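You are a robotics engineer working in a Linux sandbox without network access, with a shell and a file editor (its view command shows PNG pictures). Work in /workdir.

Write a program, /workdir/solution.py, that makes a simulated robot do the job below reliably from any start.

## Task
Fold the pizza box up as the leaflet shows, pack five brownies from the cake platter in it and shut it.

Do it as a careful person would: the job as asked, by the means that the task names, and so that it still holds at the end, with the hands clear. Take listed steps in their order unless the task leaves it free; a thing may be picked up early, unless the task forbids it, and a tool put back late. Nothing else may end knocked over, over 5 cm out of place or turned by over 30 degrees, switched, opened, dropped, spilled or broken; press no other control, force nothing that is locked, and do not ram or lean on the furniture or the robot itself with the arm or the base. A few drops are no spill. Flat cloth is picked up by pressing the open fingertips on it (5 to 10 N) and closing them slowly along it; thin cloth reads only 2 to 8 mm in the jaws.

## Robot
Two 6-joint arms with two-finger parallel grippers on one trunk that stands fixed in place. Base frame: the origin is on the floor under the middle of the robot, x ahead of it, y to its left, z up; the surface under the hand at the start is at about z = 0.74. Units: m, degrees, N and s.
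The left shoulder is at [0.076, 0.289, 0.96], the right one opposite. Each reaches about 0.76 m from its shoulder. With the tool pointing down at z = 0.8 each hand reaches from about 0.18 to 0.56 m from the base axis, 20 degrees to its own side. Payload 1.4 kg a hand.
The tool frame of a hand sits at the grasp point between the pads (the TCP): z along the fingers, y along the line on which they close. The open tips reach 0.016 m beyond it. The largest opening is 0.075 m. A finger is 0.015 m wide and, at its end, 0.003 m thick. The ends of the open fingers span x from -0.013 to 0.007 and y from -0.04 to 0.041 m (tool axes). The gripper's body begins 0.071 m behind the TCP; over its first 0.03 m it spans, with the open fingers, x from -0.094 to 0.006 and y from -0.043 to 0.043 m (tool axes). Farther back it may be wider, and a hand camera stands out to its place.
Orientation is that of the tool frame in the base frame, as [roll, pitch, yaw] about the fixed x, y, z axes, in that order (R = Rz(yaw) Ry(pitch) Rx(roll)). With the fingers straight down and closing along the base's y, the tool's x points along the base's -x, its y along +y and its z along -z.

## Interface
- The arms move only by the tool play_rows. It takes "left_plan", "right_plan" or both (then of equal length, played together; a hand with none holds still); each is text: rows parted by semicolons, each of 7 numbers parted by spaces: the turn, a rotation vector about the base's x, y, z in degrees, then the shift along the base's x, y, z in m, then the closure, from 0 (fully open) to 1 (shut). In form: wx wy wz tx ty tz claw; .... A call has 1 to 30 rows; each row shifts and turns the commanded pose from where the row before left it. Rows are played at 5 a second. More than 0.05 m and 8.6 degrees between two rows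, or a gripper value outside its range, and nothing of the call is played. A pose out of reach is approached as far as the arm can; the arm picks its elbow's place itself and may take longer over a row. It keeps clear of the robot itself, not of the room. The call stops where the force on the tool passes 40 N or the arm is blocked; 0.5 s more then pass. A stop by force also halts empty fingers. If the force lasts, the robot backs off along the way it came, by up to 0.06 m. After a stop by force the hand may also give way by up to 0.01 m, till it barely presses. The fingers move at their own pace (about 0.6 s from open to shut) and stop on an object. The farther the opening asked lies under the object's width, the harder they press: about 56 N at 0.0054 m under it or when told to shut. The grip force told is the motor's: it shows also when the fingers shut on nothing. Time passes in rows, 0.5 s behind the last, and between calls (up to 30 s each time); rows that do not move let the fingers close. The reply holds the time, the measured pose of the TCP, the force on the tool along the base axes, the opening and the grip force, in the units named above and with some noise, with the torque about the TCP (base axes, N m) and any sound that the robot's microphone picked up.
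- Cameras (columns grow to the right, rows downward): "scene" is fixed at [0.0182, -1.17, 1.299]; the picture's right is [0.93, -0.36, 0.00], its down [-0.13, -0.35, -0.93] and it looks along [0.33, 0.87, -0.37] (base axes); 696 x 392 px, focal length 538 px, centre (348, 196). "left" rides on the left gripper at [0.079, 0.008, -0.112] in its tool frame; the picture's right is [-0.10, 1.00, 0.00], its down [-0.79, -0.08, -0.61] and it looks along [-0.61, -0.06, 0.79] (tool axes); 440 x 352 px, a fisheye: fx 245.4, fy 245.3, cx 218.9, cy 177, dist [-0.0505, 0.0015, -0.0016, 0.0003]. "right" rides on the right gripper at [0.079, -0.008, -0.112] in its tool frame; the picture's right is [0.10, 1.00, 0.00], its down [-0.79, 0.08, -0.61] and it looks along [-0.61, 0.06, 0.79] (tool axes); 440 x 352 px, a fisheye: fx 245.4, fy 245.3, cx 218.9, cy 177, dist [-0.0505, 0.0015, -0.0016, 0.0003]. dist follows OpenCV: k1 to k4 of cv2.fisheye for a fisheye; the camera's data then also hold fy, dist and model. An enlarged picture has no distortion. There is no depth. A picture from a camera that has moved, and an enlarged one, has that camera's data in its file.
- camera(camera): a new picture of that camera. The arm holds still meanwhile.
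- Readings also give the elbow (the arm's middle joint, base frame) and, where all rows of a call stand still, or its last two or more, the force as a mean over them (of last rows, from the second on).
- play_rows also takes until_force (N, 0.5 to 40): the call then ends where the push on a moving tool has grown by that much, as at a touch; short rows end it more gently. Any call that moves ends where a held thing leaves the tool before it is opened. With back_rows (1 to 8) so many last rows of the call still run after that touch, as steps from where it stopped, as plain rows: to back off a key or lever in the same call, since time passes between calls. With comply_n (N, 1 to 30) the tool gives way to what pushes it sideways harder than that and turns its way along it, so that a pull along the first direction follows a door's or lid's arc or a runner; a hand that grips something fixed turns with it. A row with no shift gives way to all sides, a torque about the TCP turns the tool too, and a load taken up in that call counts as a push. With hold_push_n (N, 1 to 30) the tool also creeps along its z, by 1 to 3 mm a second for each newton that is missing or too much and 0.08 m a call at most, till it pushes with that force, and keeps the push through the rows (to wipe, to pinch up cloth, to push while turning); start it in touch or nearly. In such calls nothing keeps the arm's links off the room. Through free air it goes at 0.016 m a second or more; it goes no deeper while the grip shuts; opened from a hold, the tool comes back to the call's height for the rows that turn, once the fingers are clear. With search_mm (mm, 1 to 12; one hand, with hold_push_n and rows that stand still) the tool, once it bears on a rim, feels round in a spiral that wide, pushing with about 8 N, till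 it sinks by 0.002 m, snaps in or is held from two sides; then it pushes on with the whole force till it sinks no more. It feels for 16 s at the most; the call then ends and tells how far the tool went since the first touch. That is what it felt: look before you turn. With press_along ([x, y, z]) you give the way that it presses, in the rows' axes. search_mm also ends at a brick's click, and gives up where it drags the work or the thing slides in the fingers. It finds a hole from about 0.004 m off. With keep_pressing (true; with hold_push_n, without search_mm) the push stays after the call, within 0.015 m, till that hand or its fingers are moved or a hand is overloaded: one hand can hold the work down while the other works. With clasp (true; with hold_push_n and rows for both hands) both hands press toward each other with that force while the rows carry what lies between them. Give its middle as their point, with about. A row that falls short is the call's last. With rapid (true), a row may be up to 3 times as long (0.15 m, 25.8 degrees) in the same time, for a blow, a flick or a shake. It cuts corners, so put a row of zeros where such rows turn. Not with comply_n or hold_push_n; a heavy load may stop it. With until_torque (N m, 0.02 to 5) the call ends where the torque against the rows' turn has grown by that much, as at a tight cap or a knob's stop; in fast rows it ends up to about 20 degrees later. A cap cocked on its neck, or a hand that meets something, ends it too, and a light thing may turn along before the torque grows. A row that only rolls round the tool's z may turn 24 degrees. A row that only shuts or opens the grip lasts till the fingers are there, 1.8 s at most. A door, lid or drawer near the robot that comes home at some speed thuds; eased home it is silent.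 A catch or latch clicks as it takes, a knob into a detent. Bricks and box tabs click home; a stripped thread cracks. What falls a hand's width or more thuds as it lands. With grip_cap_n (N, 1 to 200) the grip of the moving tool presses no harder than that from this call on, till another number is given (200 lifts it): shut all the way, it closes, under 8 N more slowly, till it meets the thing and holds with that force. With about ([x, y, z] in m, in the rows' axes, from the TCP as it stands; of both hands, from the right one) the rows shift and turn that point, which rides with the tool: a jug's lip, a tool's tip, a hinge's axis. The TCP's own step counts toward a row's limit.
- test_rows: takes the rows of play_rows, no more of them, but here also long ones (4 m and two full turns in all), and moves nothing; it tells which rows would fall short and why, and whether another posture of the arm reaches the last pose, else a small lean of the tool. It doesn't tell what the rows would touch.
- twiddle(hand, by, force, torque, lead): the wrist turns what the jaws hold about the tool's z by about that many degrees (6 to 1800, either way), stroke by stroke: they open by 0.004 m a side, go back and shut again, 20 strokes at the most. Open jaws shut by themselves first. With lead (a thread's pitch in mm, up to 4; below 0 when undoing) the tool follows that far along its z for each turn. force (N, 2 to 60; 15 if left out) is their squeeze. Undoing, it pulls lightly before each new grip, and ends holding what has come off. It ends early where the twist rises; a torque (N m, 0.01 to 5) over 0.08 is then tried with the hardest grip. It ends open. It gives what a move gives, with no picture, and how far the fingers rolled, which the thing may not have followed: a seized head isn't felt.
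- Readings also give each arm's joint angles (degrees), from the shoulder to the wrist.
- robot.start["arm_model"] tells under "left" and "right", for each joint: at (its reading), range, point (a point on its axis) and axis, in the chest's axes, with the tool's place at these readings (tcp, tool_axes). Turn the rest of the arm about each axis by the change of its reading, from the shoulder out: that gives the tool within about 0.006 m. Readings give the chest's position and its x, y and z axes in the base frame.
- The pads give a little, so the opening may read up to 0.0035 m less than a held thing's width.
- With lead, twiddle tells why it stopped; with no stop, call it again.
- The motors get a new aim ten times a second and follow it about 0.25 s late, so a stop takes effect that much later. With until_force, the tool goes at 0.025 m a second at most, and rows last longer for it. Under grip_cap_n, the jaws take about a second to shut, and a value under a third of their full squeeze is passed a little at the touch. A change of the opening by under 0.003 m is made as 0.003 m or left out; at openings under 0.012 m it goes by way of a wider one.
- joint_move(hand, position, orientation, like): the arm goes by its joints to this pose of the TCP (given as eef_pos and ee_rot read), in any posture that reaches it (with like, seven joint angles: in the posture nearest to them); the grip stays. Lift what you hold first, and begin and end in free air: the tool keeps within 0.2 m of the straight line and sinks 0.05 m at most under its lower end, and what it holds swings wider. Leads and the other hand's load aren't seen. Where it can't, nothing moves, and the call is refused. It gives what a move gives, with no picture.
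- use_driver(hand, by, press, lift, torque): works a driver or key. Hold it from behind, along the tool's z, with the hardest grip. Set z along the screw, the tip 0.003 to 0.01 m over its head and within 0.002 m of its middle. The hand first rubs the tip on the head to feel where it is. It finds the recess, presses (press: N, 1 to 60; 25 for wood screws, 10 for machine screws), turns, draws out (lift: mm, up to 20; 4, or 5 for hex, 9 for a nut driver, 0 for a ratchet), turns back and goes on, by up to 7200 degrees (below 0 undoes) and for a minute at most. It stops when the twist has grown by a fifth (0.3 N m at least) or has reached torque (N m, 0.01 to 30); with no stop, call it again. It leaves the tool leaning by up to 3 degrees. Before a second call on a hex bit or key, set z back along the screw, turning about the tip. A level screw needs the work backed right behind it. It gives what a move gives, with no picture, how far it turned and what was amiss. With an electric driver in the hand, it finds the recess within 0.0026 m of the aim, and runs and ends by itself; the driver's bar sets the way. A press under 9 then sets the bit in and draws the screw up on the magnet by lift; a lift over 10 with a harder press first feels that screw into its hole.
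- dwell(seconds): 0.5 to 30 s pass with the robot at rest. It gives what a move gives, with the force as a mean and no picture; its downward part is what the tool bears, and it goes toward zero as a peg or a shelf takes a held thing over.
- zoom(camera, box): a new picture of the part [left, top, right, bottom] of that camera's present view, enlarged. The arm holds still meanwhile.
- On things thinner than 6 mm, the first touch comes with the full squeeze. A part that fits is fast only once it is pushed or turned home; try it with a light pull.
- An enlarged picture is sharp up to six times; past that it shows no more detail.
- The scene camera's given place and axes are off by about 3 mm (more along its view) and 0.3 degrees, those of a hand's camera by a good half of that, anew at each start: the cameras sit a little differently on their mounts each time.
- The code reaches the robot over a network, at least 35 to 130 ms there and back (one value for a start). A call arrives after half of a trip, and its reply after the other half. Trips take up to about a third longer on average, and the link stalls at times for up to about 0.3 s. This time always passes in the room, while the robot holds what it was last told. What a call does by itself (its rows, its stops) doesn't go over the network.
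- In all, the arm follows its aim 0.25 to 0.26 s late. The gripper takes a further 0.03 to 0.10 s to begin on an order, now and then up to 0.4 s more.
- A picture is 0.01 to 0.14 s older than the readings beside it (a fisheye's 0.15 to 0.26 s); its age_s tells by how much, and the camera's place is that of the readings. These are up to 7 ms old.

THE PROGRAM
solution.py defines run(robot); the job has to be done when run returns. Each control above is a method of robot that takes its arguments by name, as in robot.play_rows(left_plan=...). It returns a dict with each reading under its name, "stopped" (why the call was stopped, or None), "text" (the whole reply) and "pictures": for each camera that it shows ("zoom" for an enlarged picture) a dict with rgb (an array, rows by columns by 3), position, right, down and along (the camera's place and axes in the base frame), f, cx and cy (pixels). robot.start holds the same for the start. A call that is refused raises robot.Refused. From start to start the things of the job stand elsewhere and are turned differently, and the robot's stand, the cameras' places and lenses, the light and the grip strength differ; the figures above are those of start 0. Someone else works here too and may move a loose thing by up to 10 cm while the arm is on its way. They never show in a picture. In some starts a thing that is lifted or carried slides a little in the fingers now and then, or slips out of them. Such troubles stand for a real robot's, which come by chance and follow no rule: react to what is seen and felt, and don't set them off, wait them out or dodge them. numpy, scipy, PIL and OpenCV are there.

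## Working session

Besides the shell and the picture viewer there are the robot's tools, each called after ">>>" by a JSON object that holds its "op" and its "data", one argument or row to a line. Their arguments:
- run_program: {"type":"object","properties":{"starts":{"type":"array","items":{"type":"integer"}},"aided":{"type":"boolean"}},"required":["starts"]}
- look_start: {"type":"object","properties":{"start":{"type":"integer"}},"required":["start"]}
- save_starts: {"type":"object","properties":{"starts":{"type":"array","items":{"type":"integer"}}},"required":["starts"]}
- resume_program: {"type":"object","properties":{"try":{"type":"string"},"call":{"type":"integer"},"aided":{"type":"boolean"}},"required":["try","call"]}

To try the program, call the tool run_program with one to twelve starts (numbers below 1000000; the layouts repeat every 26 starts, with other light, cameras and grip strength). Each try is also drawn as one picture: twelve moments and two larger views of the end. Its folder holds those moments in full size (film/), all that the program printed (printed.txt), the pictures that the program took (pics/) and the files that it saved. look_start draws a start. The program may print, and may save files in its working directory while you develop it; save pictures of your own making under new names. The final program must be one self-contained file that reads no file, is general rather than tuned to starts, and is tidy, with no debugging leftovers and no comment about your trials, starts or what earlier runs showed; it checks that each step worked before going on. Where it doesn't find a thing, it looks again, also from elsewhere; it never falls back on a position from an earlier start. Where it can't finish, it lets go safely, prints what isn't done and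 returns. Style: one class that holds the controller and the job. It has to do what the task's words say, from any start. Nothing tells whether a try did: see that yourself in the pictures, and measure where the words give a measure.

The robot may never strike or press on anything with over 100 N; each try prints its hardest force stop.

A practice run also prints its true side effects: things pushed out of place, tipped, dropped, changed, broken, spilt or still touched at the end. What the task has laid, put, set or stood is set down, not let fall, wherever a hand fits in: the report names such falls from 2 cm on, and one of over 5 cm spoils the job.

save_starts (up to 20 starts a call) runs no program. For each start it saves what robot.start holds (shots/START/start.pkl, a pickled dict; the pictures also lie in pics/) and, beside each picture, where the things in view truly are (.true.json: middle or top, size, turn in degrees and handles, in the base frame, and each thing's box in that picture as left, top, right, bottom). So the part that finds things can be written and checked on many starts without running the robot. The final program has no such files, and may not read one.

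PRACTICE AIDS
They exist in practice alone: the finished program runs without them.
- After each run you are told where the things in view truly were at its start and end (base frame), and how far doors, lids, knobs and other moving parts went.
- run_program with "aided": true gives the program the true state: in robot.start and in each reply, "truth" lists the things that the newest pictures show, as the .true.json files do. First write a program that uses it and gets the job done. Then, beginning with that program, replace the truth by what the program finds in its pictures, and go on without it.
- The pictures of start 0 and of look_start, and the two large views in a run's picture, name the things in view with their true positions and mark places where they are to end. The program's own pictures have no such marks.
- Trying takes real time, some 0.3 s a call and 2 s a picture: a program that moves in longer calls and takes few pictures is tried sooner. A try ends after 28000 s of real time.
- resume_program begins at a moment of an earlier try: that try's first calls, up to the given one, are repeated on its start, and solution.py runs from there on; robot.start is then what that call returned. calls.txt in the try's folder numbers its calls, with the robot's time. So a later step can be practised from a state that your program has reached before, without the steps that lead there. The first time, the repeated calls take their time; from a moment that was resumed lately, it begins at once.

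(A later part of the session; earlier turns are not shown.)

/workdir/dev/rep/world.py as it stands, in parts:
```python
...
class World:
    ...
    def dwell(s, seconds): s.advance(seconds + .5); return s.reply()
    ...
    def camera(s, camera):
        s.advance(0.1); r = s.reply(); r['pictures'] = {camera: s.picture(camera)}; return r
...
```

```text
truly, at the start (base frame, m): pizza box middle [0.395, 0.103, 0.741], turned 157.0 degrees; brownie middle [0.615, 0.005, 0.757], turned -91.0 degrees; pizza box inside top [0.394, 0.101, 0.743], turned 157.0 degrees; brownie middle [0.616, 0.16, 0.757], turned -87.0 degrees; brownie middle [0.614, 0.083, 0.757], turned -92.0 degrees; brownie middle [0.616, -0.072, 0.757], turned -88.0 degrees; brownie middle [0.615, -0.15, 0.757], turned -87.0 degrees; pizza box right side middle [0.282, 0.15, 0.741], turned to 0.0 degrees (shut 90.0, open 0.0); pizza box right front ear middle [0.331, 0.268, 0.741], turned to -0.0 degrees (shut 90.0, open 0.0); pizza box right back ear middle [0.233, 0.033, 0.741], turned to 0.0 degrees (shut 90.0, open 0.0); pizza box front wall middle [0.443, 0.221, 0.741], turned to -0.0 degrees (shut 90.0, open 0.0); pizza box back wall middle [0.346, -0.015, 0.741], turned to -0.0 degrees (shut 90.0, open 0.0); pizza box wall top middle [0.454, 0.247, 0.741], turned to -0.0 degrees (shut 90.0, open 0.0); pizza box inner wall middle [0.465, 0.274, 0.741], turned to 0.0 degrees (shut 90.0, open 0.0); pizza box lid flap middle [0.254, -0.236, 0.741], turned to 0.0 degrees (shut 90.0, open 0.0); pizza box left side middle [0.508, 0.056, 0.741], turned to 0.0 degrees (shut 90.0, open 0.0)
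truly, at the end (base frame, m): pizza box middle [0.358, 0.144, 0.741], turned 177.0 degrees; pizza box wall top middle [0.362, 0.243, 0.793], turned to 88.1 degrees (shut 90.0, open 0.0); pizza box front wall middle [0.362, 0.246, 0.767], turned to 89.4 degrees (shut 90.0, open 0.0); pizza box lid flap middle [0.362, 0.235, 0.774], turned to 88.5 degrees (shut 90.0, open 0.0); pizza box lid middle [0.357, 0.138, 0.794], turned to 91.2 degrees (shut 90.0, open 0.0); pizza box right lid wing middle [0.267, 0.146, 0.774], turned to 92.8 degrees (shut 90.0, open 0.0); pizza box right side middle [0.261, 0.149, 0.767], turned to 90.0 degrees (shut 90.0, open 0.0); pizza box left side middle [0.454, 0.14, 0.767], turned to 90.5 degrees (shut 90.0, open 0.0)
truly, parts that move: pizza box right side turns from 90 (shut) to 0 (open) degrees: 0 at the start, 0 to 160.7 on the way, 90 at the end; pizza box right front ear turns from 90 (shut) to 0 (open) degrees: -0 at the start, -77.8 to 133.5 on the way, 89.6 at the end; pizza box right back ear turns from 90 (shut) to 0 (open) degrees: 0 at the start, -77.8 to 172 on the way, 102.3 at the end; pizza box front wall turns from 90 (shut) to 0 (open) degrees: -0 at the start, -0.1 to 91.2 on the way, 89.4 at the end; pizza box back wall turns from 90 (shut) to 0 (open) degrees: -0 at the start, -1.4 to 22.7 on the way, 22.7 at the end; pizza box wall top turns from 90 (shut) to 0 (open) degrees: -0 at the start, -0.3 to 89.4 on the way, 88.1 at the end; pizza box inner wall turns from 90 (shut) to 0 (open) degrees: 0 at the start, 0 to 137.8 on the way, 91.1 at the end; pizza box lid flap turns from 90 (shut) to 0 (open) degrees: 0 at the start, -25.5 to 135.6 on the way, 88.5 at the end

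start 120: the program ran to its end; ended at 879 s after 424 calls; force stops 5, the hardest at 48 N; side effects: none; picture: runs/105_start120/film.png
truly, at the start (base frame, m): pizza box middle [0.37, 0.018, 0.741], turned -167.0 degrees; brownie middle [0.614, 0.083, 0.757], turned -92.0 degrees; pizza box inside top [0.37, 0.017, 0.743], turned -167.0 degrees; brownie middle [0.615, -0.15, 0.757], turned -87.0 degrees; brownie middle [0.616, 0.16, 0.757], turned -87.0 degrees; brownie middle [0.616, -0.072, 0.757], turned -88.0 degrees; brownie middle [0.615, 0.005, 0.757], turned -91.0 degrees; pizza box right back ear middle [0.279, -0.132, 0.741], turned to 0.0 degrees (shut 90.0, open 0.0); pizza box back wall middle [0.398, -0.106, 0.741], turned to -0.0 degrees (shut 90.0, open 0.0); pizza box right side middle [0.251, -0.009, 0.741], turned to -0.0 degrees (shut 90.0, open 0.0); pizza box right lid wing middle [0.316, -0.253, 0.741], turned to 0.0 degrees (shut 90.0, open 0.0); pizza box lid middle [0.425, -0.225, 0.741], turned to 0.0 degrees (shut 90.0, open 0.0); pizza box wall top middle [0.336, 0.171, 0.741], turned to -0.0 degrees (shut 90.0, open 0.0); pizza box front wall middle [0.342, 0.142, 0.741], turned to -0.0 degrees (shut 90.0, open 0.0); pizza box inner wall middle [0.329, 0.198, 0.741], turned to 0.0 degrees (shut 90.0, open 0.0); pizza box right front ear middle [0.223, 0.116, 0.741], turned to -0.0 degrees (shut 90.0, open 0.0)
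truly, at the end (base frame, m): pizza box wall top middle [0.362, 0.243, 0.793], turned to 87.5 degrees (shut 90.0, open 0.0); pizza box front wall middle [0.362, 0.246, 0.767], turned to 89.4 degrees (shut 90.0, open 0.0); pizza box inner wall middle [0.362, 0.239, 0.768], turned to 91.6 degrees (shut 90.0, open 0.0); pizza box lid flap middle [0.362, 0.235, 0.766], turned to 86.5 degrees (shut 90.0, open 0.0); pizza box lid middle [0.359, 0.138, 0.79], turned to 93.4 degrees (shut 90.0, open 0.0); pizza box right side middle [0.263, 0.147, 0.767], turned to 89.7 degrees (shut 90.0, open 0.0); pizza box right lid wing middle [0.267, 0.143, 0.77], turned to 88.0 degrees (shut 90.0, open 0.0); pizza box left side middle [0.456, 0.142, 0.767], turned to 90.2 degrees (shut 90.0, open 0.0)
truly, parts that move: pizza box right back ear turns from 90 (shut) to 0 (open) degrees: 0 at the start, -77 to 172 on the way, 101.6 at the end; pizza box back wall turns from 90 (shut) to 0 (open) degrees: -0 at the start, -0.8 to 90.9 on the way, 88.2 at the end; pizza box right side turns from 90 (shut) to 0 (open) degrees: -0 at the start, -0 to 160.5 on the way, 89.7 at the end; pizza box right lid wing turns from 90 (shut) to 0 (open) degrees: 0 at the start, 0 to 149.1 on the way, 88 at the end; pizza box lid turns from 90 (shut) to 0 (open) degrees: 0 at the start, -3.9 to 93.7 on the way, 93.4 at the end; pizza box wall top turns from 90 (shut) to 0 (open) degrees: -0 at the start, -0.1 to 89.7 on the way, 87.5 at the end; pizza box front wall turns from 90 (shut) to 0 (open) degrees: -0 at the start, -0.1 to 90.9 on the way, 89.4 at the end; pizza box inner wall turns from 90 (shut) to 0 (open) degrees: 0 at the start, 0 to 136.2 on the way, 91.6 at the end

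start 121: the program ran to its end; ended at 873 s after 438 calls; force stops 5, the hardest at 53 N; side effects: none; picture: runs/105_start121/film.png
truly, at the start (base frame, m): pizza box middle [0.391, -0.064, 0.741], turned -167.0 degrees; brownie middle [0.615, -0.2, 0.757], turned -87.0 degrees; pizza box inside top [0.392, -0.065, 0.743], turned -167.0 degrees; brownie middle [0.616, 0.11, 0.757], turned -87.0 degrees; brownie middle [0.614, 0.033, 0.757], turned -92.0 degrees; brownie middle [0.615, -0.045, 0.757], turned -91.0 degrees; brownie middle [0.616, -0.122, 0.757], turned -88.0 degrees; pizza box right back ear middle [0.301, -0.215, 0.741], turned to 0.0 degrees (shut 90.0, open 0.0); pizza box right side middle [0.272, -0.091, 0.741], turned to 0.0 degrees (shut 90.0, open 0.0); pizza box back wall middle [0.42, -0.188, 0.741], turned to -0.0 degrees (shut 90.0, open 0.0); pizza box right lid wing middle [0.339, -0.335, 0.741], turned to 0.0 degrees (shut 90.0, open 0.0); pizza box right front ear middle [0.244, 0.033, 0.741], turned to -0.0 degrees (shut 90.0, open 0.0); pizza box lid middle [0.447, -0.307, 0.741], turned to 0.0 degrees (shut 90.0, open 0.0); pizza box front wall middle [0.363, 0.06, 0.741], turned to -0.0 degrees (shut 90.0, open 0.0); pizza box left back ear middle [0.539, -0.16, 0.741], turned to 0.0 degrees (shut 90.0, open 0.0); pizza box left side middle [0.51, -0.036, 0.741], turned to 0.0 degrees (shut 90.0, open 0.0)
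truly, at the end (base frame, m): pizza box wall top middle [0.348, 0.259, 0.793], turned to 88.6 degrees (shut 90.0, open 0.0); pizza box lid flap middle [0.348, 0.251, 0.778], turned to 89.3 degrees (shut 90.0, open 0.0); pizza box front wall middle [0.348, 0.262, 0.767], turned to 89.4 degrees (shut 90.0, open 0.0); pizza box lid middle [0.346, 0.153, 0.796], turned to 90.1 degrees (shut 90.0, open 0.0); pizza box right lid wing middle [0.255, 0.16, 0.776], turned to 92.0 degrees (shut 90.0, open 0.0); pizza box right side middle [0.25, 0.162, 0.767], turned to 90.3 degrees (shut 90.0, open 0.0); pizza box left side middle [0.442, 0.158, 0.767], turned to 91.0 degrees (shut 90.0, open 0.0)
truly, parts that move: pizza box right back ear turns from 90 (shut) to 0 (open) degrees: 0 at the start, -77.1 to 172 on the way, 102.2 at the end; pizza box right side turns from 90 (shut) to 0 (open) degrees: 0 at the start, 0 to 160.5 on the way, 90.3 at the end; pizza box back wall turns from 90 (shut) to 0 (open) degrees: -0 at the start, -1.1 to 90.9 on the way, 88.3 at the end; pizza box right lid wing turns from 90 (shut) to 0 (open) degrees: 0 at the start, 0 to 156.7 on the way, 92 at the end; pizza box right front ear turns from 90 (shut) to 0 (open) degrees: -0 at the start, -77.1 to 137.1 on the way, 89.6 at the end; pizza box lid turns from 90 (shut) to 0 (open) degrees: 0 at the start, -2.8 to 93.7 on the way, 90.1 at the end; pizza box front wall turns from 90 (shut) to 0 (open) degrees: -0 at the start, -0.1 to 90.7 on the way, 89.4 at the end; pizza box left back ear turns from 90 (shut) to 0 (open) degrees: 0 at the start, -78.4 to 172 on the way, 102.6 at the end

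start 122: the program ran to its end; ended at 903 s after 428 calls; force stops 4, the hardest at 51 N; side effects: none; picture: runs/105_start122/film.png
truly, at the start (base frame, m): pizza box middle [0.406, 0.026, 0.741], turned 170.0 degrees; brownie middle [0.61, -0.14, 0.757], turned -87.0 degrees; pizza box inside top [0.406, 0.024, 0.743], turned 170.0 degrees; brownie middle [0.61, 0.015, 0.757], turned -91.0 degrees; brownie middle [0.611, 0.17, 0.757], turned -87.0 degrees; brownie middle [0.609, 0.092, 0.757], turned -92.0 degrees; brownie middle [0.611, -0.063, 0.757], turned -88.0 degrees; pizza box right back ear middle [0.265, -0.079, 0.741], turned to 0.0 degrees (shut 90.0, open 0.0); pizza box back wall middle [0.385, -0.1, 0.741], turned to -0.0 degrees (shut 90.0, open 0.0); pizza box right lid wing middle [0.253, -0.205, 0.741], turned to 0.0 degrees (shut 90.0, open 0.0); pizza box right front ear middle [0.307, 0.172, 0.741], turned to -0.0 degrees (shut 90.0, open 0.0); pizza box lid middle [0.364, -0.22, 0.741], turned to 0.0 degrees (shut 90.0, open 0.0); pizza box right side middle [0.286, 0.046, 0.741], turned to 0.0 degrees (shut 90.0, open 0.0); pizza box front wall middle [0.428, 0.151, 0.741], turned to -0.0 degrees (shut 90.0, open 0.0); pizza box wall top middle [0.433, 0.18, 0.741], turned to -0.0 degrees (shut 90.0, open 0.0); pizza box inner wall middle [0.437, 0.208, 0.741], turned to 0.0 degrees (shut 90.0, open 0.0)
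truly, at the end (base frame, m): pizza box middle [0.363, 0.137, 0.741], turned 178.0 degrees; pizza box wall top middle [0.367, 0.235, 0.793], turned to 88.1 degrees (shut 90.0, open 0.0); pizza box front wall middle [0.367, 0.238, 0.767], turned to 89.4 degrees (shut 90.0, open 0.0); pizza box lid flap middle [0.367, 0.227, 0.776], turned to 88.6 degrees (shut 90.0, open 0.0); pizza box inner wall middle [0.367, 0.231, 0.768], turned to 91.1 degrees (shut 90.0, open 0.0); pizza box lid middle [0.363, 0.13, 0.795], turned to 90.9 degrees (shut 90.0, open 0.0); pizza box right lid wing middle [0.272, 0.137, 0.775], turned to 92.9 degrees (shut 90.0, open 0.0); pizza box right side middle [0.267, 0.14, 0.767], turned to 89.7 degrees (shut 90.0, open 0.0); pizza box left side middle [0.46, 0.133, 0.767], turned to 90.4 degrees (shut 90.0, open 0.0)
truly, parts that move: pizza box right back ear turns from 90 (shut) to 0 (open) degrees: 0 at the start, -76.7 to 172 on the way, 102.4 at the end; pizza box back wall turns from 90 (shut) to 0 (open) degrees: -0 at the start, -0.1 to 90.9 on the way, 23.5 at the end; pizza box right lid wing turns from 90 (shut) to 0 (open) degrees: 0 at the start, 0 to 158.1 on the way, 92.9 at the end; pizza box right front ear turns from 90 (shut) to 0 (open) degrees: -0 at the start, -76.7 to 135.8 on the way, 89.6 at the end; pizza box lid turns from 90 (shut) to 0 (open) degrees: 0 at the start, -1.9 to 94 on the way, 90.9 at the end; pizza box right side turns from 90 (shut) to 0 (open) degrees: 0 at the start, 0 to 160.4 on the way, 89.7 at the end; pizza box front wall turns from 90 (shut) to 0 (open) degrees: -0 at the start, -0.1 to 90.7 on the way, 89.4 at the end; pizza box wall top turns from 90 (shut) to 0 (open) degrees: -0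 at the start, -1.1 to 89.4 on the way, 88.1 at the end

start 123: the program ran to its end; ended at 853 s after 423 calls; force stops 7, the hardest at 47 N; side effects: none; picture: runs/105_start123/film.png
truly, at the start (base frame, m): pizza box middle [0.327, -0.082, 0.741], turned 174.0 degrees; brownie middle [0.566, -0.122, 0.757], turned -88.0 degrees; pizza box inside top [0.327, -0.084, 0.743], turned 174.0 degrees; brownie middle [0.565, -0.2, 0.757], turned -87.0 degrees; brownie middle [0.566, 0.11, 0.757], turned -87.0 degrees; brownie middle [0.564, 0.033, 0.757], turned -92.0 degrees; brownie middle [0.565, -0.045, 0.757], turned -91.0 degrees; pizza box left back ear middle [0.435, -0.221, 0.741], turned to 0.0 degrees (shut 90.0, open 0.0); pizza box back wall middle [0.314, -0.209, 0.741], turned to -0.0 degrees (shut 90.0, open 0.0); pizza box left lid wing middle [0.412, -0.346, 0.741], turned to 0.0 degrees (shut 90.0, open 0.0); pizza box lid middle [0.301, -0.33, 0.741], turned to 0.0 degrees (shut 90.0, open 0.0); pizza box left side middle [0.449, -0.095, 0.741], turned to 0.0 degrees (shut 90.0, open 0.0); pizza box right front ear middle [0.219, 0.057, 0.741], turned to -0.0 degrees (shut 90.0, open 0.0); pizza box front wall middle [0.341, 0.044, 0.741], turned to -0.0 degrees (shut 90.0, open 0.0); pizza box wall top middle [0.344, 0.073, 0.741], turned to -0.0 degrees (shut 90.0, open 0.0); pizza box inner wall middle [0.347, 0.101, 0.741], turned to 0.0 degrees (shut 90.0, open 0.0)
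truly, at the end (base frame, m): pizza box wall top middle [0.361, 0.247, 0.793], turned to 88.1 degrees (shut 90.0, open 0.0); pizza box front wall middle [0.361, 0.25, 0.767], turned to 89.4 degrees (shut 90.0, open 0.0); pizza box lid flap middle [0.361, 0.239, 0.774], turned to 88.1 degrees (shut 90.0, open 0.0); pizza box lid middle [0.358, 0.141, 0.794], turned to 91.5 degrees (shut 90.0, open 0.0); pizza box right lid wing middle [0.267, 0.147, 0.774], turned to 92.2 degrees (shut 90.0, open 0.0); pizza box right side middle [0.262, 0.15, 0.767], turned to 90.3 degrees (shut 90.0, open 0.0); pizza box left side middle [0.455, 0.146, 0.767], turned to 90.5 degrees (shut 90.0, open 0.0); yellow t-shirt middle [0.673, 0.409, 0.773], its own corners (two of the hem, then the upper outer ends) [[0.658, 0.366, 0.741], [0.653, 0.42, 0.741], [0.654, 0.508, 0.741], [0.725, 0.364, 0.741]], the middle of its top edge [0.675, 0.439, 0.797], 19% lying open; folded teal t-shirt middle [0.665, -0.38, 0.771], turned -89.0 degrees
truly, parts that move: pizza box left back ear turns from 90 (shut) to 0 (open) degrees: 0 at the start, -61.5 to 172 on the way, 102.7 at the end; pizza box back wall turns from 90 (shut) to 0 (open) degrees: -0 at the start, -2 to 90.9 on the way, 88 at the end; pizza box left lid wing turns from 90 (shut) to 0 (open) degrees: 0 at the start, -0.1 to 158 on the way, 92.7 at the end; pizza box lid turns from 90 (shut) to 0 (open) degrees: 0 at the start, -4.2 to 94 on the way, 91.5 at the end; pizza box left side turns from 90 (shut) to 0 (open) degrees: 0 at the start, 0 to 155.6 on the way, 90.5 at the end; pizza box right front ear turns from 90 (shut) to 0 (open) degrees: -0 at the start, -76.8 to 136 on the way, 89.6 at the end; pizza box front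 wall turns from 90 (shut) to 0 (open) degrees: -0 at the start, -0.1 to 90.7 on the way, 89.4 at the end; pizza box wall top turns from 90 (shut) to 0 (open) degrees: -0 at the start, -1.1 to 90.4 on the way, 88.1 at the end

start 124: the program ran to its end; ended at 874 s after 421 calls; force stops 5, the hardest at 51 N; side effects: none; picture: runs/105_start124/film.png
truly, at the start (base frame, m): pizza box middle [0.376, 0.053, 0.741], turned -179.0 degrees; brownie middle [0.615, -0.15, 0.757], turned -87.0 degrees; pizza box inside top [0.376, 0.051, 0.743], turned -179.0 degrees; brownie middle [0.616, 0.16, 0.757], turned -87.0 degrees; brownie middle [0.616, -0.072, 0.757], turned -88.0 degrees; brownie middle [0.614, 0.083, 0.757], turned -92.0 degrees; brownie middle [0.615, 0.005, 0.757], turned -91.0 degrees; pizza box right front ear middle [0.251, 0.178, 0.741], turned to -0.0 degrees (shut 90.0, open 0.0); pizza box front wall middle [0.373, 0.18, 0.741], turned to -0.0 degrees (shut 90.0, open 0.0); pizza box wall top middle [0.373, 0.209, 0.741], turned to -0.0 degrees (shut 90.0, open 0.0); pizza box inner wall middle [0.372, 0.237, 0.741], turned to 0.0 degrees (shut 90.0, open 0.0); pizza box right side middle [0.254, 0.05, 0.741], turned to 0.0 degrees (shut 90.0, open 0.0); pizza box lid flap middle [0.382, -0.314, 0.741], turned to 0.0 degrees (shut 90.0, open 0.0); pizza box left front ear middle [0.495, 0.182, 0.741], turned to -0.0 degrees (shut 90.0, open 0.0); pizza box left side middle [0.498, 0.055, 0.741], turned to 0.0 degrees (shut 90.0, open 0.0); pizza box right back ear middle [0.256, -0.076, 0.741], turned to 0.0 degrees (shut 90.0, open 0.0)
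truly, at the end (base frame, m): pizza box wall top middle [0.351, 0.238, 0.793], turned to 88.6 degrees (shut 90.0, open 0.0); pizza box front wall middle [0.352, 0.241, 0.767], turned to 89.4 degrees (shut 90.0, open 0.0); pizza box lid flap middle [0.351, 0.23, 0.777], turned to 88.8 degrees (shut 90.0, open 0.0); pizza box lid middle [0.347, 0.132, 0.795], turned to 90.6 degrees (shut 90.0, open 0.0); pizza box right lid wing middle [0.256, 0.14, 0.775], turned to 92.5 degrees (shut 90.0, open 0.0); pizza box right side middle [0.251, 0.144, 0.767], turned to 90.1 degrees (shut 90.0, open 0.0); pizza box left side middle [0.443, 0.135, 0.767], turned to 90.4 degrees (shut 90.0, open 0.0)
truly, parts that move: pizza box right front ear turns from 90 (shut) to 0 (open) degrees: -0 at the start, -77.8 to 138.1 on the way, 89.6 at the end; pizza box front wall turns from 90 (shut) to 0 (open) degrees: -0 at the start, -0.1 to 90.7 on the way, 89.4 at the end; pizza box wall top turns from 90 (shut) to 0 (open) degrees: -0 at the start, -0 to 90 on the way, 88.6 at the end; pizza box inner wall turns from 90 (shut) to 0 (open) degrees: 0 at the start, 0 to 136.2 on the way, 90.6 at the end; pizza box right side turns from 90 (shut) to 0 (open) degrees: 0 at the start, 0 to 160.8 on the way, 90.1 at the end; pizza box lid flap turns from 90 (shut) to 0 (open) degrees: 0 at the start, -25 to 133.9 on the way, 88.8 at the end; pizza box left front ear turns from 90 (shut) to 0 (open) degrees: -0 at the start, -62.8 to 138.1 on the way, 89.6 at the end; pizza box left side turns from 90 (shut) to 0 (open) degrees: 0 at the start, 0 to 157.9 on the way, 90.4 at the end

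start 125: the program ran to its end; ended at 992 s after 477 calls; force stops 5, the hardest at 45 N; side effects: none; picture: runs/105_start125/film.png
truly, at the start (base frame, m): pizza box middle [0.449, -0.026, 0.741], turned -179.0 degrees; brownie middle [0.664, -0.017, 0.757], turned -92.0 degrees; pizza box inside top [0.449, -0.028, 0.743], turned -179.0 degrees; brownie middle [0.666, 0.06, 0.757], turned -87.0 degrees; brownie middle [0.665, -0.25, 0.757], turned -87.0 degrees; brownie middle [0.665, -0.095, 0.757], turned -91.0 degrees; brownie middle [0.666, -0.172, 0.757], turned -88.0 degrees; pizza box right back ear middle [0.328, -0.154, 0.741], turned to 0.0 degrees (shut 90.0, open 0.0); pizza box right front ear middle [0.326, 0.1, 0.741], turned to -0.0 degrees (shut 90.0, open 0.0); pizza box right side middle [0.327, -0.028, 0.741], turned to 0.0 degrees (shut 90.0, open 0.0); pizza box right lid wing middle [0.339, -0.28, 0.741], turned to 0.0 degrees (shut 90.0, open 0.0); pizza box back wall middle [0.45, -0.154, 0.741], turned to -0.0 degrees (shut 90.0, open 0.0); pizza box front wall middle [0.448, 0.101, 0.741], turned to -0.0 degrees (shut 90.0, open 0.0); pizza box wall top middle [0.447, 0.13, 0.741], turned to -0.0 degrees (shut 90.0, open 0.0); pizza box lid middle [0.451, -0.276, 0.741], turned to 0.0 degrees (shut 90.0, open 0.0); pizza box inner wall middle [0.447, 0.158, 0.741], turned to 0.0 degrees (shut 90.0, open 0.0)
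truly, at the end (base frame, m): pizza box wall top middle [0.368, 0.249, 0.793], turned to 89.1 degrees (shut 90.0, open 0.0); pizza box lid flap middle [0.368, 0.241, 0.782], turned to 90.0 degrees (shut 90.0, open 0.0); pizza box front wall middle [0.368, 0.252, 0.767], turned to 89.4 degrees (shut 90.0, open 0.0); pizza box lid middle [0.367, 0.143, 0.798], turned to 89.0 degrees (shut 90.0, open 0.0); pizza box right lid wing middle [0.276, 0.149, 0.778], turned to 92.9 degrees (shut 90.0, open 0.0); pizza box right side middle [0.271, 0.151, 0.767], turned to 89.9 degrees (shut 90.0, open 0.0); pizza box left side middle [0.463, 0.15, 0.767], turned to 90.4 degrees (shut 90.0, open 0.0)
truly, parts that move: pizza box right back ear turns from 90 (shut) to 0 (open) degrees: 0 at the start, -76.3 to 172 on the way, 102.7 at the end; pizza box right front ear turns from 90 (shut) to 0 (open) degrees: -0 at the start, -76.3 to 127.7 on the way, 89.6 at the end; pizza box right side turns from 90 (shut) to 0 (open) degrees: 0 at the start, 0 to 160.3 on the way, 89.9 at the end; pizza box right lid wing turns from 90 (shut) to 0 (open) degrees: 0 at the start, 0 to 158.2 on the way, 92.9 at the end; pizza box back wall turns from 90 (shut) to 0 (open) degrees: -0 at the start, -0.3 to 89.5 on the way, 88.8 at the end; pizza box front wall turns from 90 (shut) to 0 (open) degrees: -0 at the start, -0.1 to 90.7 on the way, 89.4 at the end; pizza box wall top turns from 90 (shut) to 0 (open) degrees: -0 at the start, -1.2 to 90.2 on the way, 89.1 at the end; pizza box lid turns from 90 (shut) to 0 (open) degrees: 0 at the start, -2.4 to 92.5 on the way, 89 at the end

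start 126: the program ran to its end; ended at 910 s after 431 calls; force stops 4, the hardest at 52 N; side effects: none; picture: runs/105_start126/film.png
truly, at the start (base frame, m): pizza box middle [0.32, 0.05, 0.741], turned 170.0 degrees; brownie middle [0.516, 0.11, 0.757], turned -87.0 degrees; pizza box inside top [0.319, 0.048, 0.743], turned 170.0 degrees; brownie middle [0.516, -0.122, 0.757], turned -88.0 degrees; brownie middle [0.515, -0.2, 0.757], turned -87.0 degrees; brownie middle [0.515, -0.045, 0.757], turned -91.0 degrees; brownie middle [0.514, 0.033, 0.757], turned -92.0 degrees; pizza box lid middle [0.278, -0.196, 0.741], turned to 0.0 degrees (shut 90.0, open 0.0); pizza box right side middle [0.199, 0.07, 0.741], turned to 0.0 degrees (shut 90.0, open 0.0); pizza box back wall middle [0.298, -0.076, 0.741], turned to -0.0 degrees (shut 90.0, open 0.0); pizza box right front ear middle [0.221, 0.196, 0.741], turned to -0.0 degrees (shut 90.0, open 0.0); pizza box left lid wing middle [0.388, -0.218, 0.741], turned to 0.0 degrees (shut 90.0, open 0.0); pizza box front wall middle [0.341, 0.175, 0.741], turned to -0.0 degrees (shut 90.0, open 0.0); pizza box right lid wing middle [0.166, -0.18, 0.741], turned to 0.0 degrees (shut 90.0, open 0.0); pizza box wall top middle [0.346, 0.204, 0.741], turned to -0.0 degrees (shut 90.0, open 0.0); pizza box left back ear middle [0.419, -0.096, 0.741], turned to 0.0 degrees (shut 90.0, open 0.0)
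truly, at the end (base frame, m): pizza box middle [0.359, 0.143, 0.741], turned 178.0 degrees; pizza box wall top middle [0.363, 0.242, 0.793], turned to 87.9 degrees (shut 90.0, open 0.0); pizza box lid flap middle [0.363, 0.234, 0.779], turned to 89.4 degrees (shut 90.0, open 0.0); pizza box front wall middle [0.363, 0.245, 0.767], turned to 89.4 degrees (shut 90.0, open 0.0); pizza box lid middle [0.359, 0.136, 0.796], turned to 89.9 degrees (shut 90.0, open 0.0); pizza box right lid wing middle [0.268, 0.144, 0.776], turned to 91.9 degrees (shut 90.0, open 0.0); pizza box right side middle [0.263, 0.147, 0.767], turned to 90.3 degrees (shut 90.0, open 0.0); yellow t-shirt middle [0.623, 0.409, 0.773], its own corners (two of the hem, then the upper outer ends) [[0.608, 0.366, 0.741], [0.603, 0.42, 0.741], [0.604, 0.508, 0.741], [0.675, 0.364, 0.741]], the middle of its top edge [0.625, 0.439, 0.797], 19% lying open; folded teal t-shirt middle [0.615, -0.379, 0.771], turned -89.0 degrees; pizza box left side middle [0.456, 0.14, 0.767], turned to 90.6 degrees (shut 90.0, open 0.0); folded blue t-shirt middle [0.625, -0.375, 0.75], turned -91.0 degrees
truly, parts that move: pizza box lid turns from 90 (shut) to 0 (open) degrees: 0 at the start, -4.8 to 93.3 on the way, 89.9 at the end; pizza box right side turns from 90 (shut) to 0 (open) degrees: 0 at the start, 0 to 160.7 on the way, 90.3 at the end; pizza box back wall turns from 90 (shut) to 0 (open) degrees: -0 at the start, -2.5 to 88.6 on the way, 88.6 at the end; pizza box right front ear turns from 90 (shut) to 0 (open) degrees: -0 at the start, -77.7 to 133.1 on the way, 89.6 at the end; pizza box left lid wing turns from 90 (shut) to 0 (open) degrees: 0 at the start, 0 to 159.3 on the way, 93.6 at the end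; pizza box front wall turns from 90 (shut) to 0 (open) degrees: -0 at the start, -0.1 to 91 on the way, 89.4 at the end; pizza box right lid wing turns from 90 (shut) to 0 (open) degrees: 0 at the start, 0 to 155.9 on the way, 91.9 at the end; pizza box wall top turns from 90 (shut) to 0 (open) degrees: -0 at the start, -0.2 to 89.3 on the way, 87.9 at the end

start 127: the program ran to its end; ended at 901 s after 434 calls; force stops 4, the hardest at 50 N; side effects: none; picture: runs/105_start127/film.png
truly, at the start (base frame, m): pizza box middle [0.452, 0.036, 0.741], turned 173.0 degrees; brownie middle [0.664, 0.133, 0.757], turned -92.0 degrees; pizza box inside top [0.451, 0.034, 0.743], turned 173.0 degrees; brownie middle [0.665, 0.055, 0.757], turned -91.0 degrees; brownie middle [0.666, -0.022, 0.757], turned -88.0 degrees; brownie middle [0.666, 0.21, 0.757], turned -87.0 degrees; brownie middle [0.665, -0.1, 0.757], turned -87.0 degrees; pizza box right front ear middle [0.345, 0.177, 0.741], turned to -0.0 degrees (shut 90.0, open 0.0); pizza box right side middle [0.33, 0.05, 0.741], turned to 0.0 degrees (shut 90.0, open 0.0); pizza box lid flap middle [0.409, -0.328, 0.741], turned to 0.0 degrees (shut 90.0, open 0.0); pizza box front wall middle [0.466, 0.162, 0.741], turned to -0.0 degrees (shut 90.0, open 0.0); pizza box wall top middle [0.469, 0.191, 0.741], turned to -0.0 degrees (shut 90.0, open 0.0); pizza box inner wall middle [0.473, 0.219, 0.741], turned to 0.0 degrees (shut 90.0, open 0.0); pizza box right lid wing middle [0.311, -0.202, 0.741], turned to 0.0 degrees (shut 90.0, open 0.0); pizza box right back ear middle [0.316, -0.076, 0.741], turned to 0.0 degrees (shut 90.0, open 0.0); pizza box lid middle [0.423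, -0.212, 0.741], turned to 0.0 degrees (shut 90.0, open 0.0)
truly, at the end (base frame, m): pizza box wall top middle [0.366, 0.241, 0.793], turned to 88.6 degrees (shut 90.0, open 0.0); pizza box front wall middle [0.366, 0.245, 0.767], turned to 89.4 degrees (shut 90.0, open 0.0); pizza box lid flap middle [0.366, 0.233, 0.777], turned to 88.8 degrees (shut 90.0, open 0.0); pizza box lid middle [0.365, 0.136, 0.795], turned to 90.7 degrees (shut 90.0, open 0.0); pizza box right lid wing middle [0.274, 0.14, 0.775], turned to 92.5 degrees (shut 90.0, open 0.0); pizza box right side middle [0.269, 0.143, 0.767], turned to 90.3 degrees (shut 90.0, open 0.0); pizza box left side middle [0.461, 0.142, 0.767], turned to 90.5 degrees (shut 90.0, open 0.0)
truly, parts that move: pizza box right front ear turns from 90 (shut) to 0 (open) degrees: -0 at the start, -76.9 to 133.1 on the way, 89.6 at the end; pizza box right side turns from 90 (shut) to 0 (open) degrees: 0 at the start, 0 to 160.5 on the way, 90.3 at the end; pizza box lid flap turns from 90 (shut) to 0 (open) degrees: 0 at the start, -25.7 to 133.3 on the way, 88.8 at the end; pizza box front wall turns from 90 (shut) to 0 (open) degrees: -0 at the start, -0.1 to 90.7 on the way, 89.4 at the end; pizza box wall top turns from 90 (shut) to 0 (open) degrees: -0 at the start, -1.1 to 90 on the way, 88.6 at the end; pizza box inner wall turns from 90 (shut) to 0 (open) degrees: 0 at the start, 0 to 139.4 on the way, 90.6 at the end; pizza box right lid wing turns from 90 (shut) to 0 (open) degrees: 0 at the start, 0 to 157.5 on the way, 92.5 at the end; pizza box right back ear turns from 90 (shut) to 0 (open) degrees: 0 at the start, -76.9 to 172 on the way, 101.3 at the end
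```

```bash
cd /workdir; for d in runs/105_start*; do echo $d $(wc -c < $d/printed.txt); cat $d/printed.txt; done; cat /tmp/cs.py; ls runs/105_start116/pics | tail -14; python3 /tmp/cs.py 105 -1 /tmp/a.png; python3 /tmp/cs.py 105 -6 /tmp/b.png
```

```text
runs/105_start116 0
runs/105_start117 0
runs/105_start118 0
runs/105_start119 0
runs/105_start120 0
runs/105_start121 0
runs/105_start122 0
runs/105_start123 0
runs/105_start124 0
runs/105_start125 0
runs/105_start126 0
runs/105_start127 0
import sys,glob,cv2,numpy as np
run=sys.argv[1]; k=int(sys.argv[2]); rows=[]
for d in sorted(glob.glob('/workdir/runs/%s_start*'%run)):
    P=sorted(glob.glob(d+'/pics/*.png'),key=lambda p:int(p.split('/')[-1].split('_')[0]))
    im=cv2.imread(P[k])[:290,30:410].copy(); cv2.putText(im,d.split('start')[-1]+' '+P[k].split('/')[-1][:-4],(4,16),0,.55,(0,255,255),2); rows.append(im)
rows+=[0*rows[0]]*(-len(rows)%4)
cv2.imwrite(sys.argv[3],np.concatenate([np.concatenate(rows[i:i+4],1) for i in range(0,len(rows),4)],0))
488_left.json
488_left.png
491_left.json
491_left.png
505_left.json
505_left.png
507_left.json
507_left.png
533_left.json
533_left.png
535_left.json
535_left.png
544_left.json
544_left.png
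```

View /tmp/a.png

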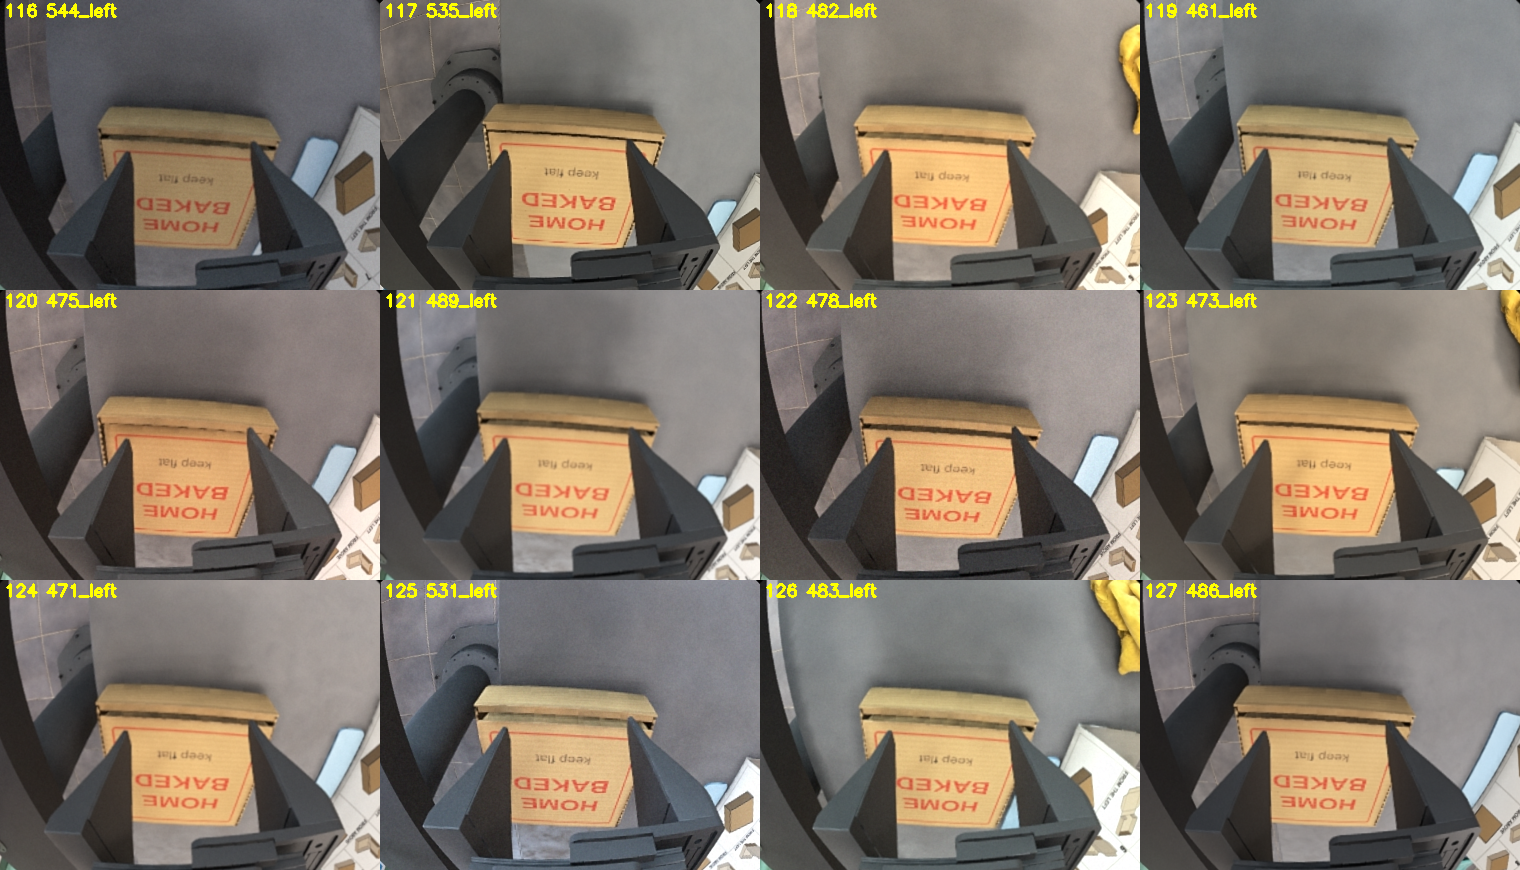

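View /tmp/b.png

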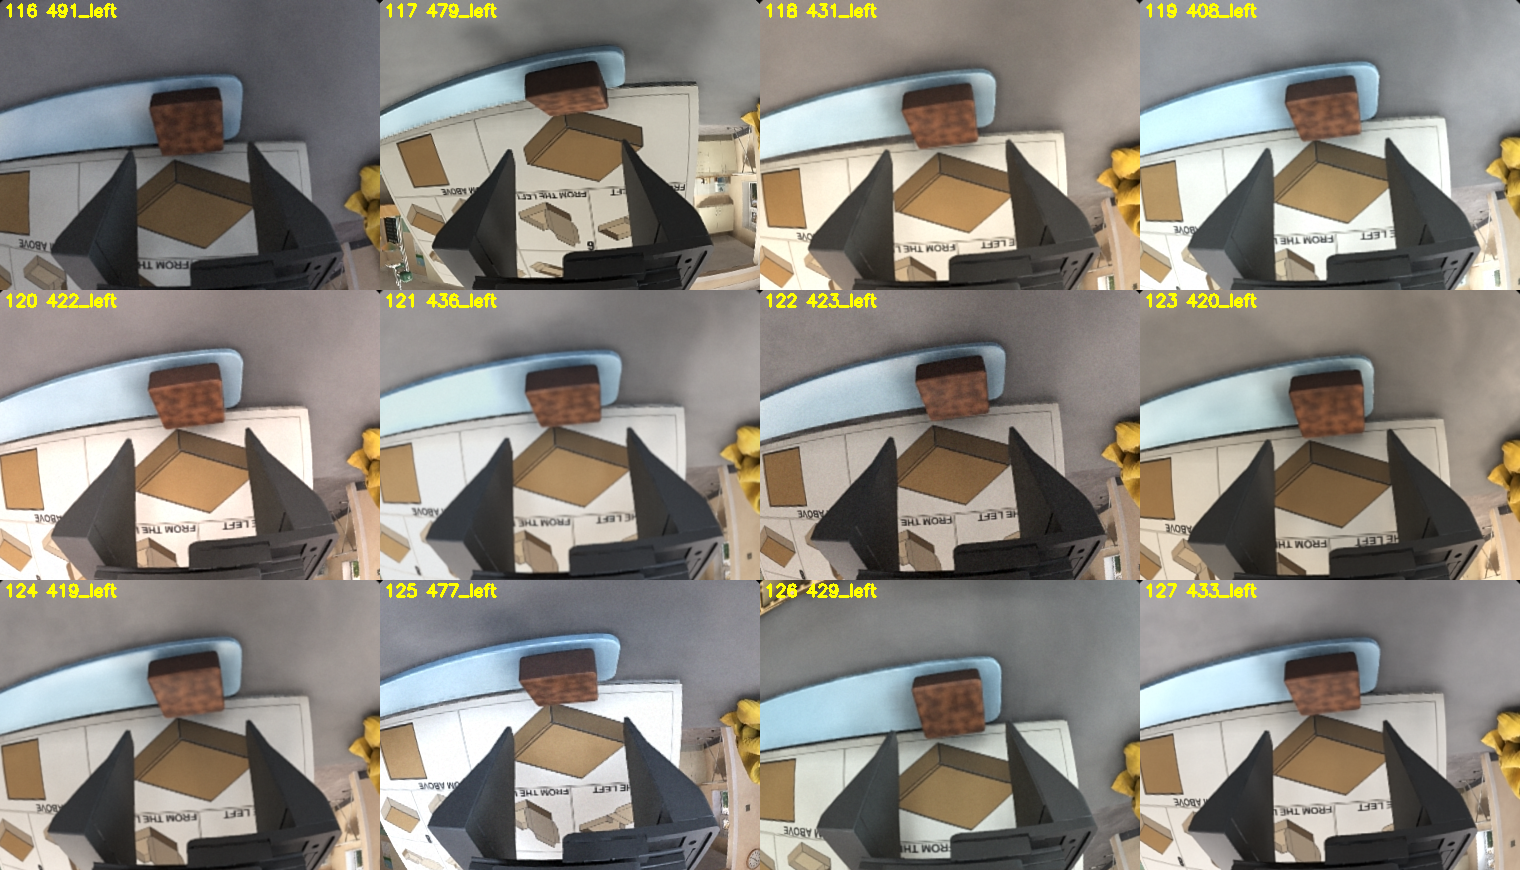

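```bash
cd /workdir; python3 /tmp/cs.py 105 -5 /tmp/b.png
```

```text
(no output)
```

View /tmp/b.png

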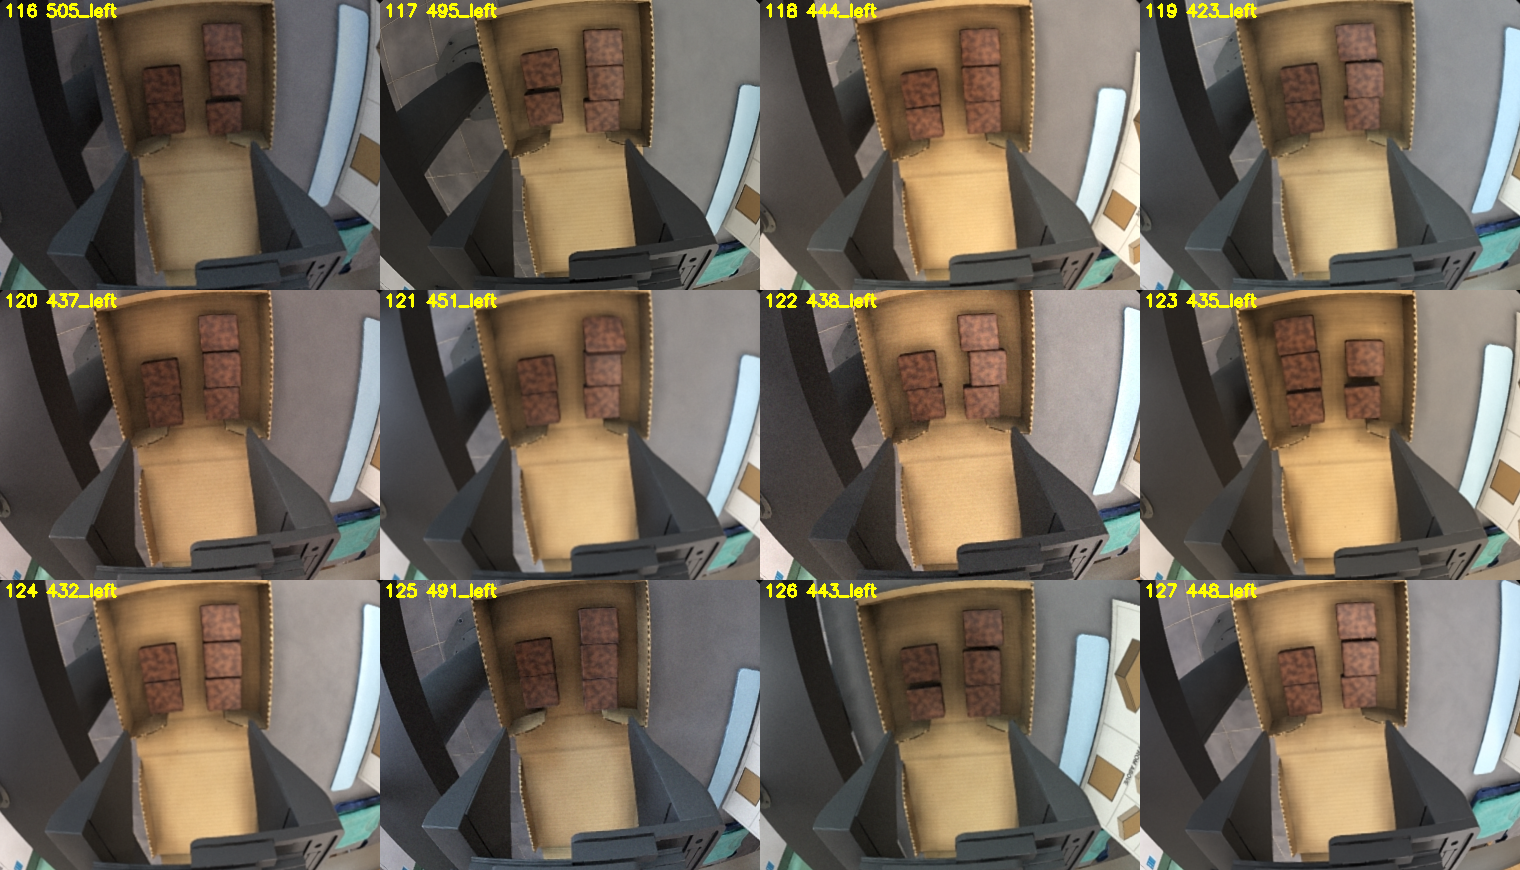

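```bash
cd /workdir; tail -32 runs/105_start125/calls.txt | cut -c1-170; cat > solution.py <<'E'
def run(robot):
    for k in range(7):
        r = robot.camera(camera='scene')
        t = r.get('truth')
        out = []
        for x in t:
            s = str(x)
            if 'lid' in s or 'wall' in s:
                out.append(s[:260])
        print(r['time_s']); print('\n'.join(out[:20] if k == 0 else [o for o in out if "box lid'" in o or 'wall top' in o]))
        robot.dwell(seconds=20)
E
```

```text
446 917.8 s play_rows
447 920.0 s play_rows
448 925.9 s play_rows
449 928.5 s play_rows
450 931.3 s play_rows
451 932.0 s play_rows
452 935.6 s play_rows
453 936.7 s play_rows
454 938.3 s play_rows
455 940.8 s play_rows
456 943.8 s play_rows
457 944.8 s play_rows
458 946.4 s play_rows
459 952.9 s play_rows
460 953.7 s play_rows
461 958.7 s play_rows
462 961.9 s play_rows
463 963.8 s play_rows
464 963.9 s camera
465 968.3 s play_rows
466 968.4 s camera
467 969.9 s play_rows
468 971.1 s play_rows
469 973.8 s play_rows
470 974.8 s play_rows
471 981.4 s play_rows
472 982.1 s play_rows
473 984.5 s play_rows
474 988.1 s play_rows
475 988.1 s camera
476 989.9 s play_rows
477 991.7 s play_rows
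```

>>> {"op": "resume_program", "data": {
  "try": "105_start125",
  "call": 477,
  "aided": true
}}

```text
start 125: the program crashed; ended at 992 s after 1 calls; force stops 5, the hardest at 45 N; side effects: none; picture: runs/106_start125/film.png
truly, at the start (base frame, m): pizza box middle [0.449, -0.026, 0.741], turned -179.0 degrees; brownie middle [0.664, -0.017, 0.757], turned -92.0 degrees; pizza box inside top [0.449, -0.028, 0.743], turned -179.0 degrees; brownie middle [0.666, 0.06, 0.757], turned -87.0 degrees; brownie middle [0.665, -0.25, 0.757], turned -87.0 degrees; brownie middle [0.665, -0.095, 0.757], turned -91.0 degrees; brownie middle [0.666, -0.172, 0.757], turned -88.0 degrees; pizza box right back ear middle [0.328, -0.154, 0.741], turned to 0.0 degrees (shut 90.0, open 0.0); pizza box right front ear middle [0.326, 0.1, 0.741], turned to -0.0 degrees (shut 90.0, open 0.0); pizza box right side middle [0.327, -0.028, 0.741], turned to 0.0 degrees (shut 90.0, open 0.0); pizza box right lid wing middle [0.339, -0.28, 0.741], turned to 0.0 degrees (shut 90.0, open 0.0); pizza box back wall middle [0.45, -0.154, 0.741], turned to -0.0 degrees (shut 90.0, open 0.0); pizza box front wall middle [0.448, 0.101, 0.741], turned to -0.0 degrees (shut 90.0, open 0.0); pizza box wall top middle [0.447, 0.13, 0.741], turned to -0.0 degrees (shut 90.0, open 0.0); pizza box lid middle [0.451, -0.276, 0.741], turned to 0.0 degrees (shut 90.0, open 0.0); pizza box inner wall middle [0.447, 0.158, 0.741], turned to 0.0 degrees (shut 90.0, open 0.0)
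truly, at the end (base frame, m): pizza box middle [0.367, 0.15, 0.741], turned 180.0 degrees; pizza box inside top [0.367, 0.149, 0.743], turned 180.0 degrees; brownie middle [0.408, 0.137, 0.753], turned -1.0 degrees; brownie middle [0.325, 0.15, 0.753], turned 0.0 degrees; brownie middle [0.41, 0.185, 0.753], turned 179.0 degrees; pizza box wall top middle [0.368, 0.249, 0.793], turned to 89.1 degrees (shut 90.0, open 0.0); pizza box lid flap middle [0.368, 0.241, 0.782], turned to 90.0 degrees (shut 90.0, open 0.0); pizza box right front ear middle [0.301, 0.249, 0.767], turned to 89.6 degrees (shut 90.0, open 0.0); pizza box front wall middle [0.368, 0.252, 0.767], turned to 89.4 degrees (shut 90.0, open 0.0); pizza box inner wall middle [0.368, 0.245, 0.768], turned to 90.1 degrees (shut 90.0, open 0.0); pizza box left front ear middle [0.435, 0.248, 0.767], turned to 89.6 degrees (shut 90.0, open 0.0); pizza box lid middle [0.367, 0.143, 0.798], turned to 89.0 degrees (shut 90.0, open 0.0); pizza box right lid wing middle [0.276, 0.149, 0.778], turned to 92.9 degrees (shut 90.0, open 0.0); pizza box right side middle [0.271, 0.151, 0.767], turned to 89.9 degrees (shut 90.0, open 0.0); pizza box left lid wing middle [0.458, 0.147, 0.778], turned to 93.8 degrees (shut 90.0, open 0.0); pizza box left side middle [0.463, 0.15, 0.767], turned to 90.4 degrees (shut 90.0, open 0.0)
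truly, parts that move: pizza box right back ear turns from 90 (shut) to 0 (open) degrees: 0 at the start, -76.3 to 172 on the way, 102.7 at the end; pizza box right front ear turns from 90 (shut) to 0 (open) degrees: -0 at the start, -76.3 to 127.7 on the way, 89.6 at the end; pizza box right side turns from 90 (shut) to 0 (open) degrees: 0 at the start, 0 to 160.3 on the way, 89.9 at the end; pizza box right lid wing turns from 90 (shut) to 0 (open) degrees: 0 at the start, 0 to 158.2 on the way, 92.9 at the end; pizza box back wall turns from 90 (shut) to 0 (open) degrees: -0 at the start, -0.3 to 89.5 on the way, 88.8 at the end; pizza box front wall turns from 90 (shut) to 0 (open) degrees: -0 at the start, -0.1 to 90.7 on the way, 89.4 at the end; pizza box wall top turns from 90 (shut) to 0 (open) degrees: -0 at the start, -1.2 to 90.2 on the way, 89.1 at the end; pizza box lid turns from 90 (shut) to 0 (open) degrees: 0 at the start, -2.4 to 92.5 on the way, 89 at the end
Traceback (most recent call last):
  File "solution.py", line 10, in run
    print(r['time_s']); print('\n'.join(out[:20] if k == 0 else [o for o in out if "box lid'" in o or 'wall top' in o]))
          ~^^^^^^^^^^
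KeyError: 'time_s'
```

```bash
cd /workdir; cat solution.py; md5sum /tmp/final_v2.py; cat > solution.py <<'E'
def run(robot):
    for k in range(7):
        r = robot.camera(camera='scene')
        out = [str(x) for x in r.get('truth') or []]
        print('after', 20 * k, 's')
        print('\n'.join(o[:330] for o in out if "box lid'" in o or 'wall top' in o))
        robot.dwell(seconds=20)
E
```

```text
def run(robot):
    for k in range(7):
        r = robot.camera(camera='scene')
        t = r.get('truth')
        out = []
        for x in t:
            s = str(x)
            if 'lid' in s or 'wall' in s:
                out.append(s[:260])
        print(r['time_s']); print('\n'.join(out[:20] if k == 0 else [o for o in out if "box lid'" in o or 'wall top' in o]))
        robot.dwell(seconds=20)
3489fcf9f9050f18383aa73efecaae24  /tmp/final_v2.py
```

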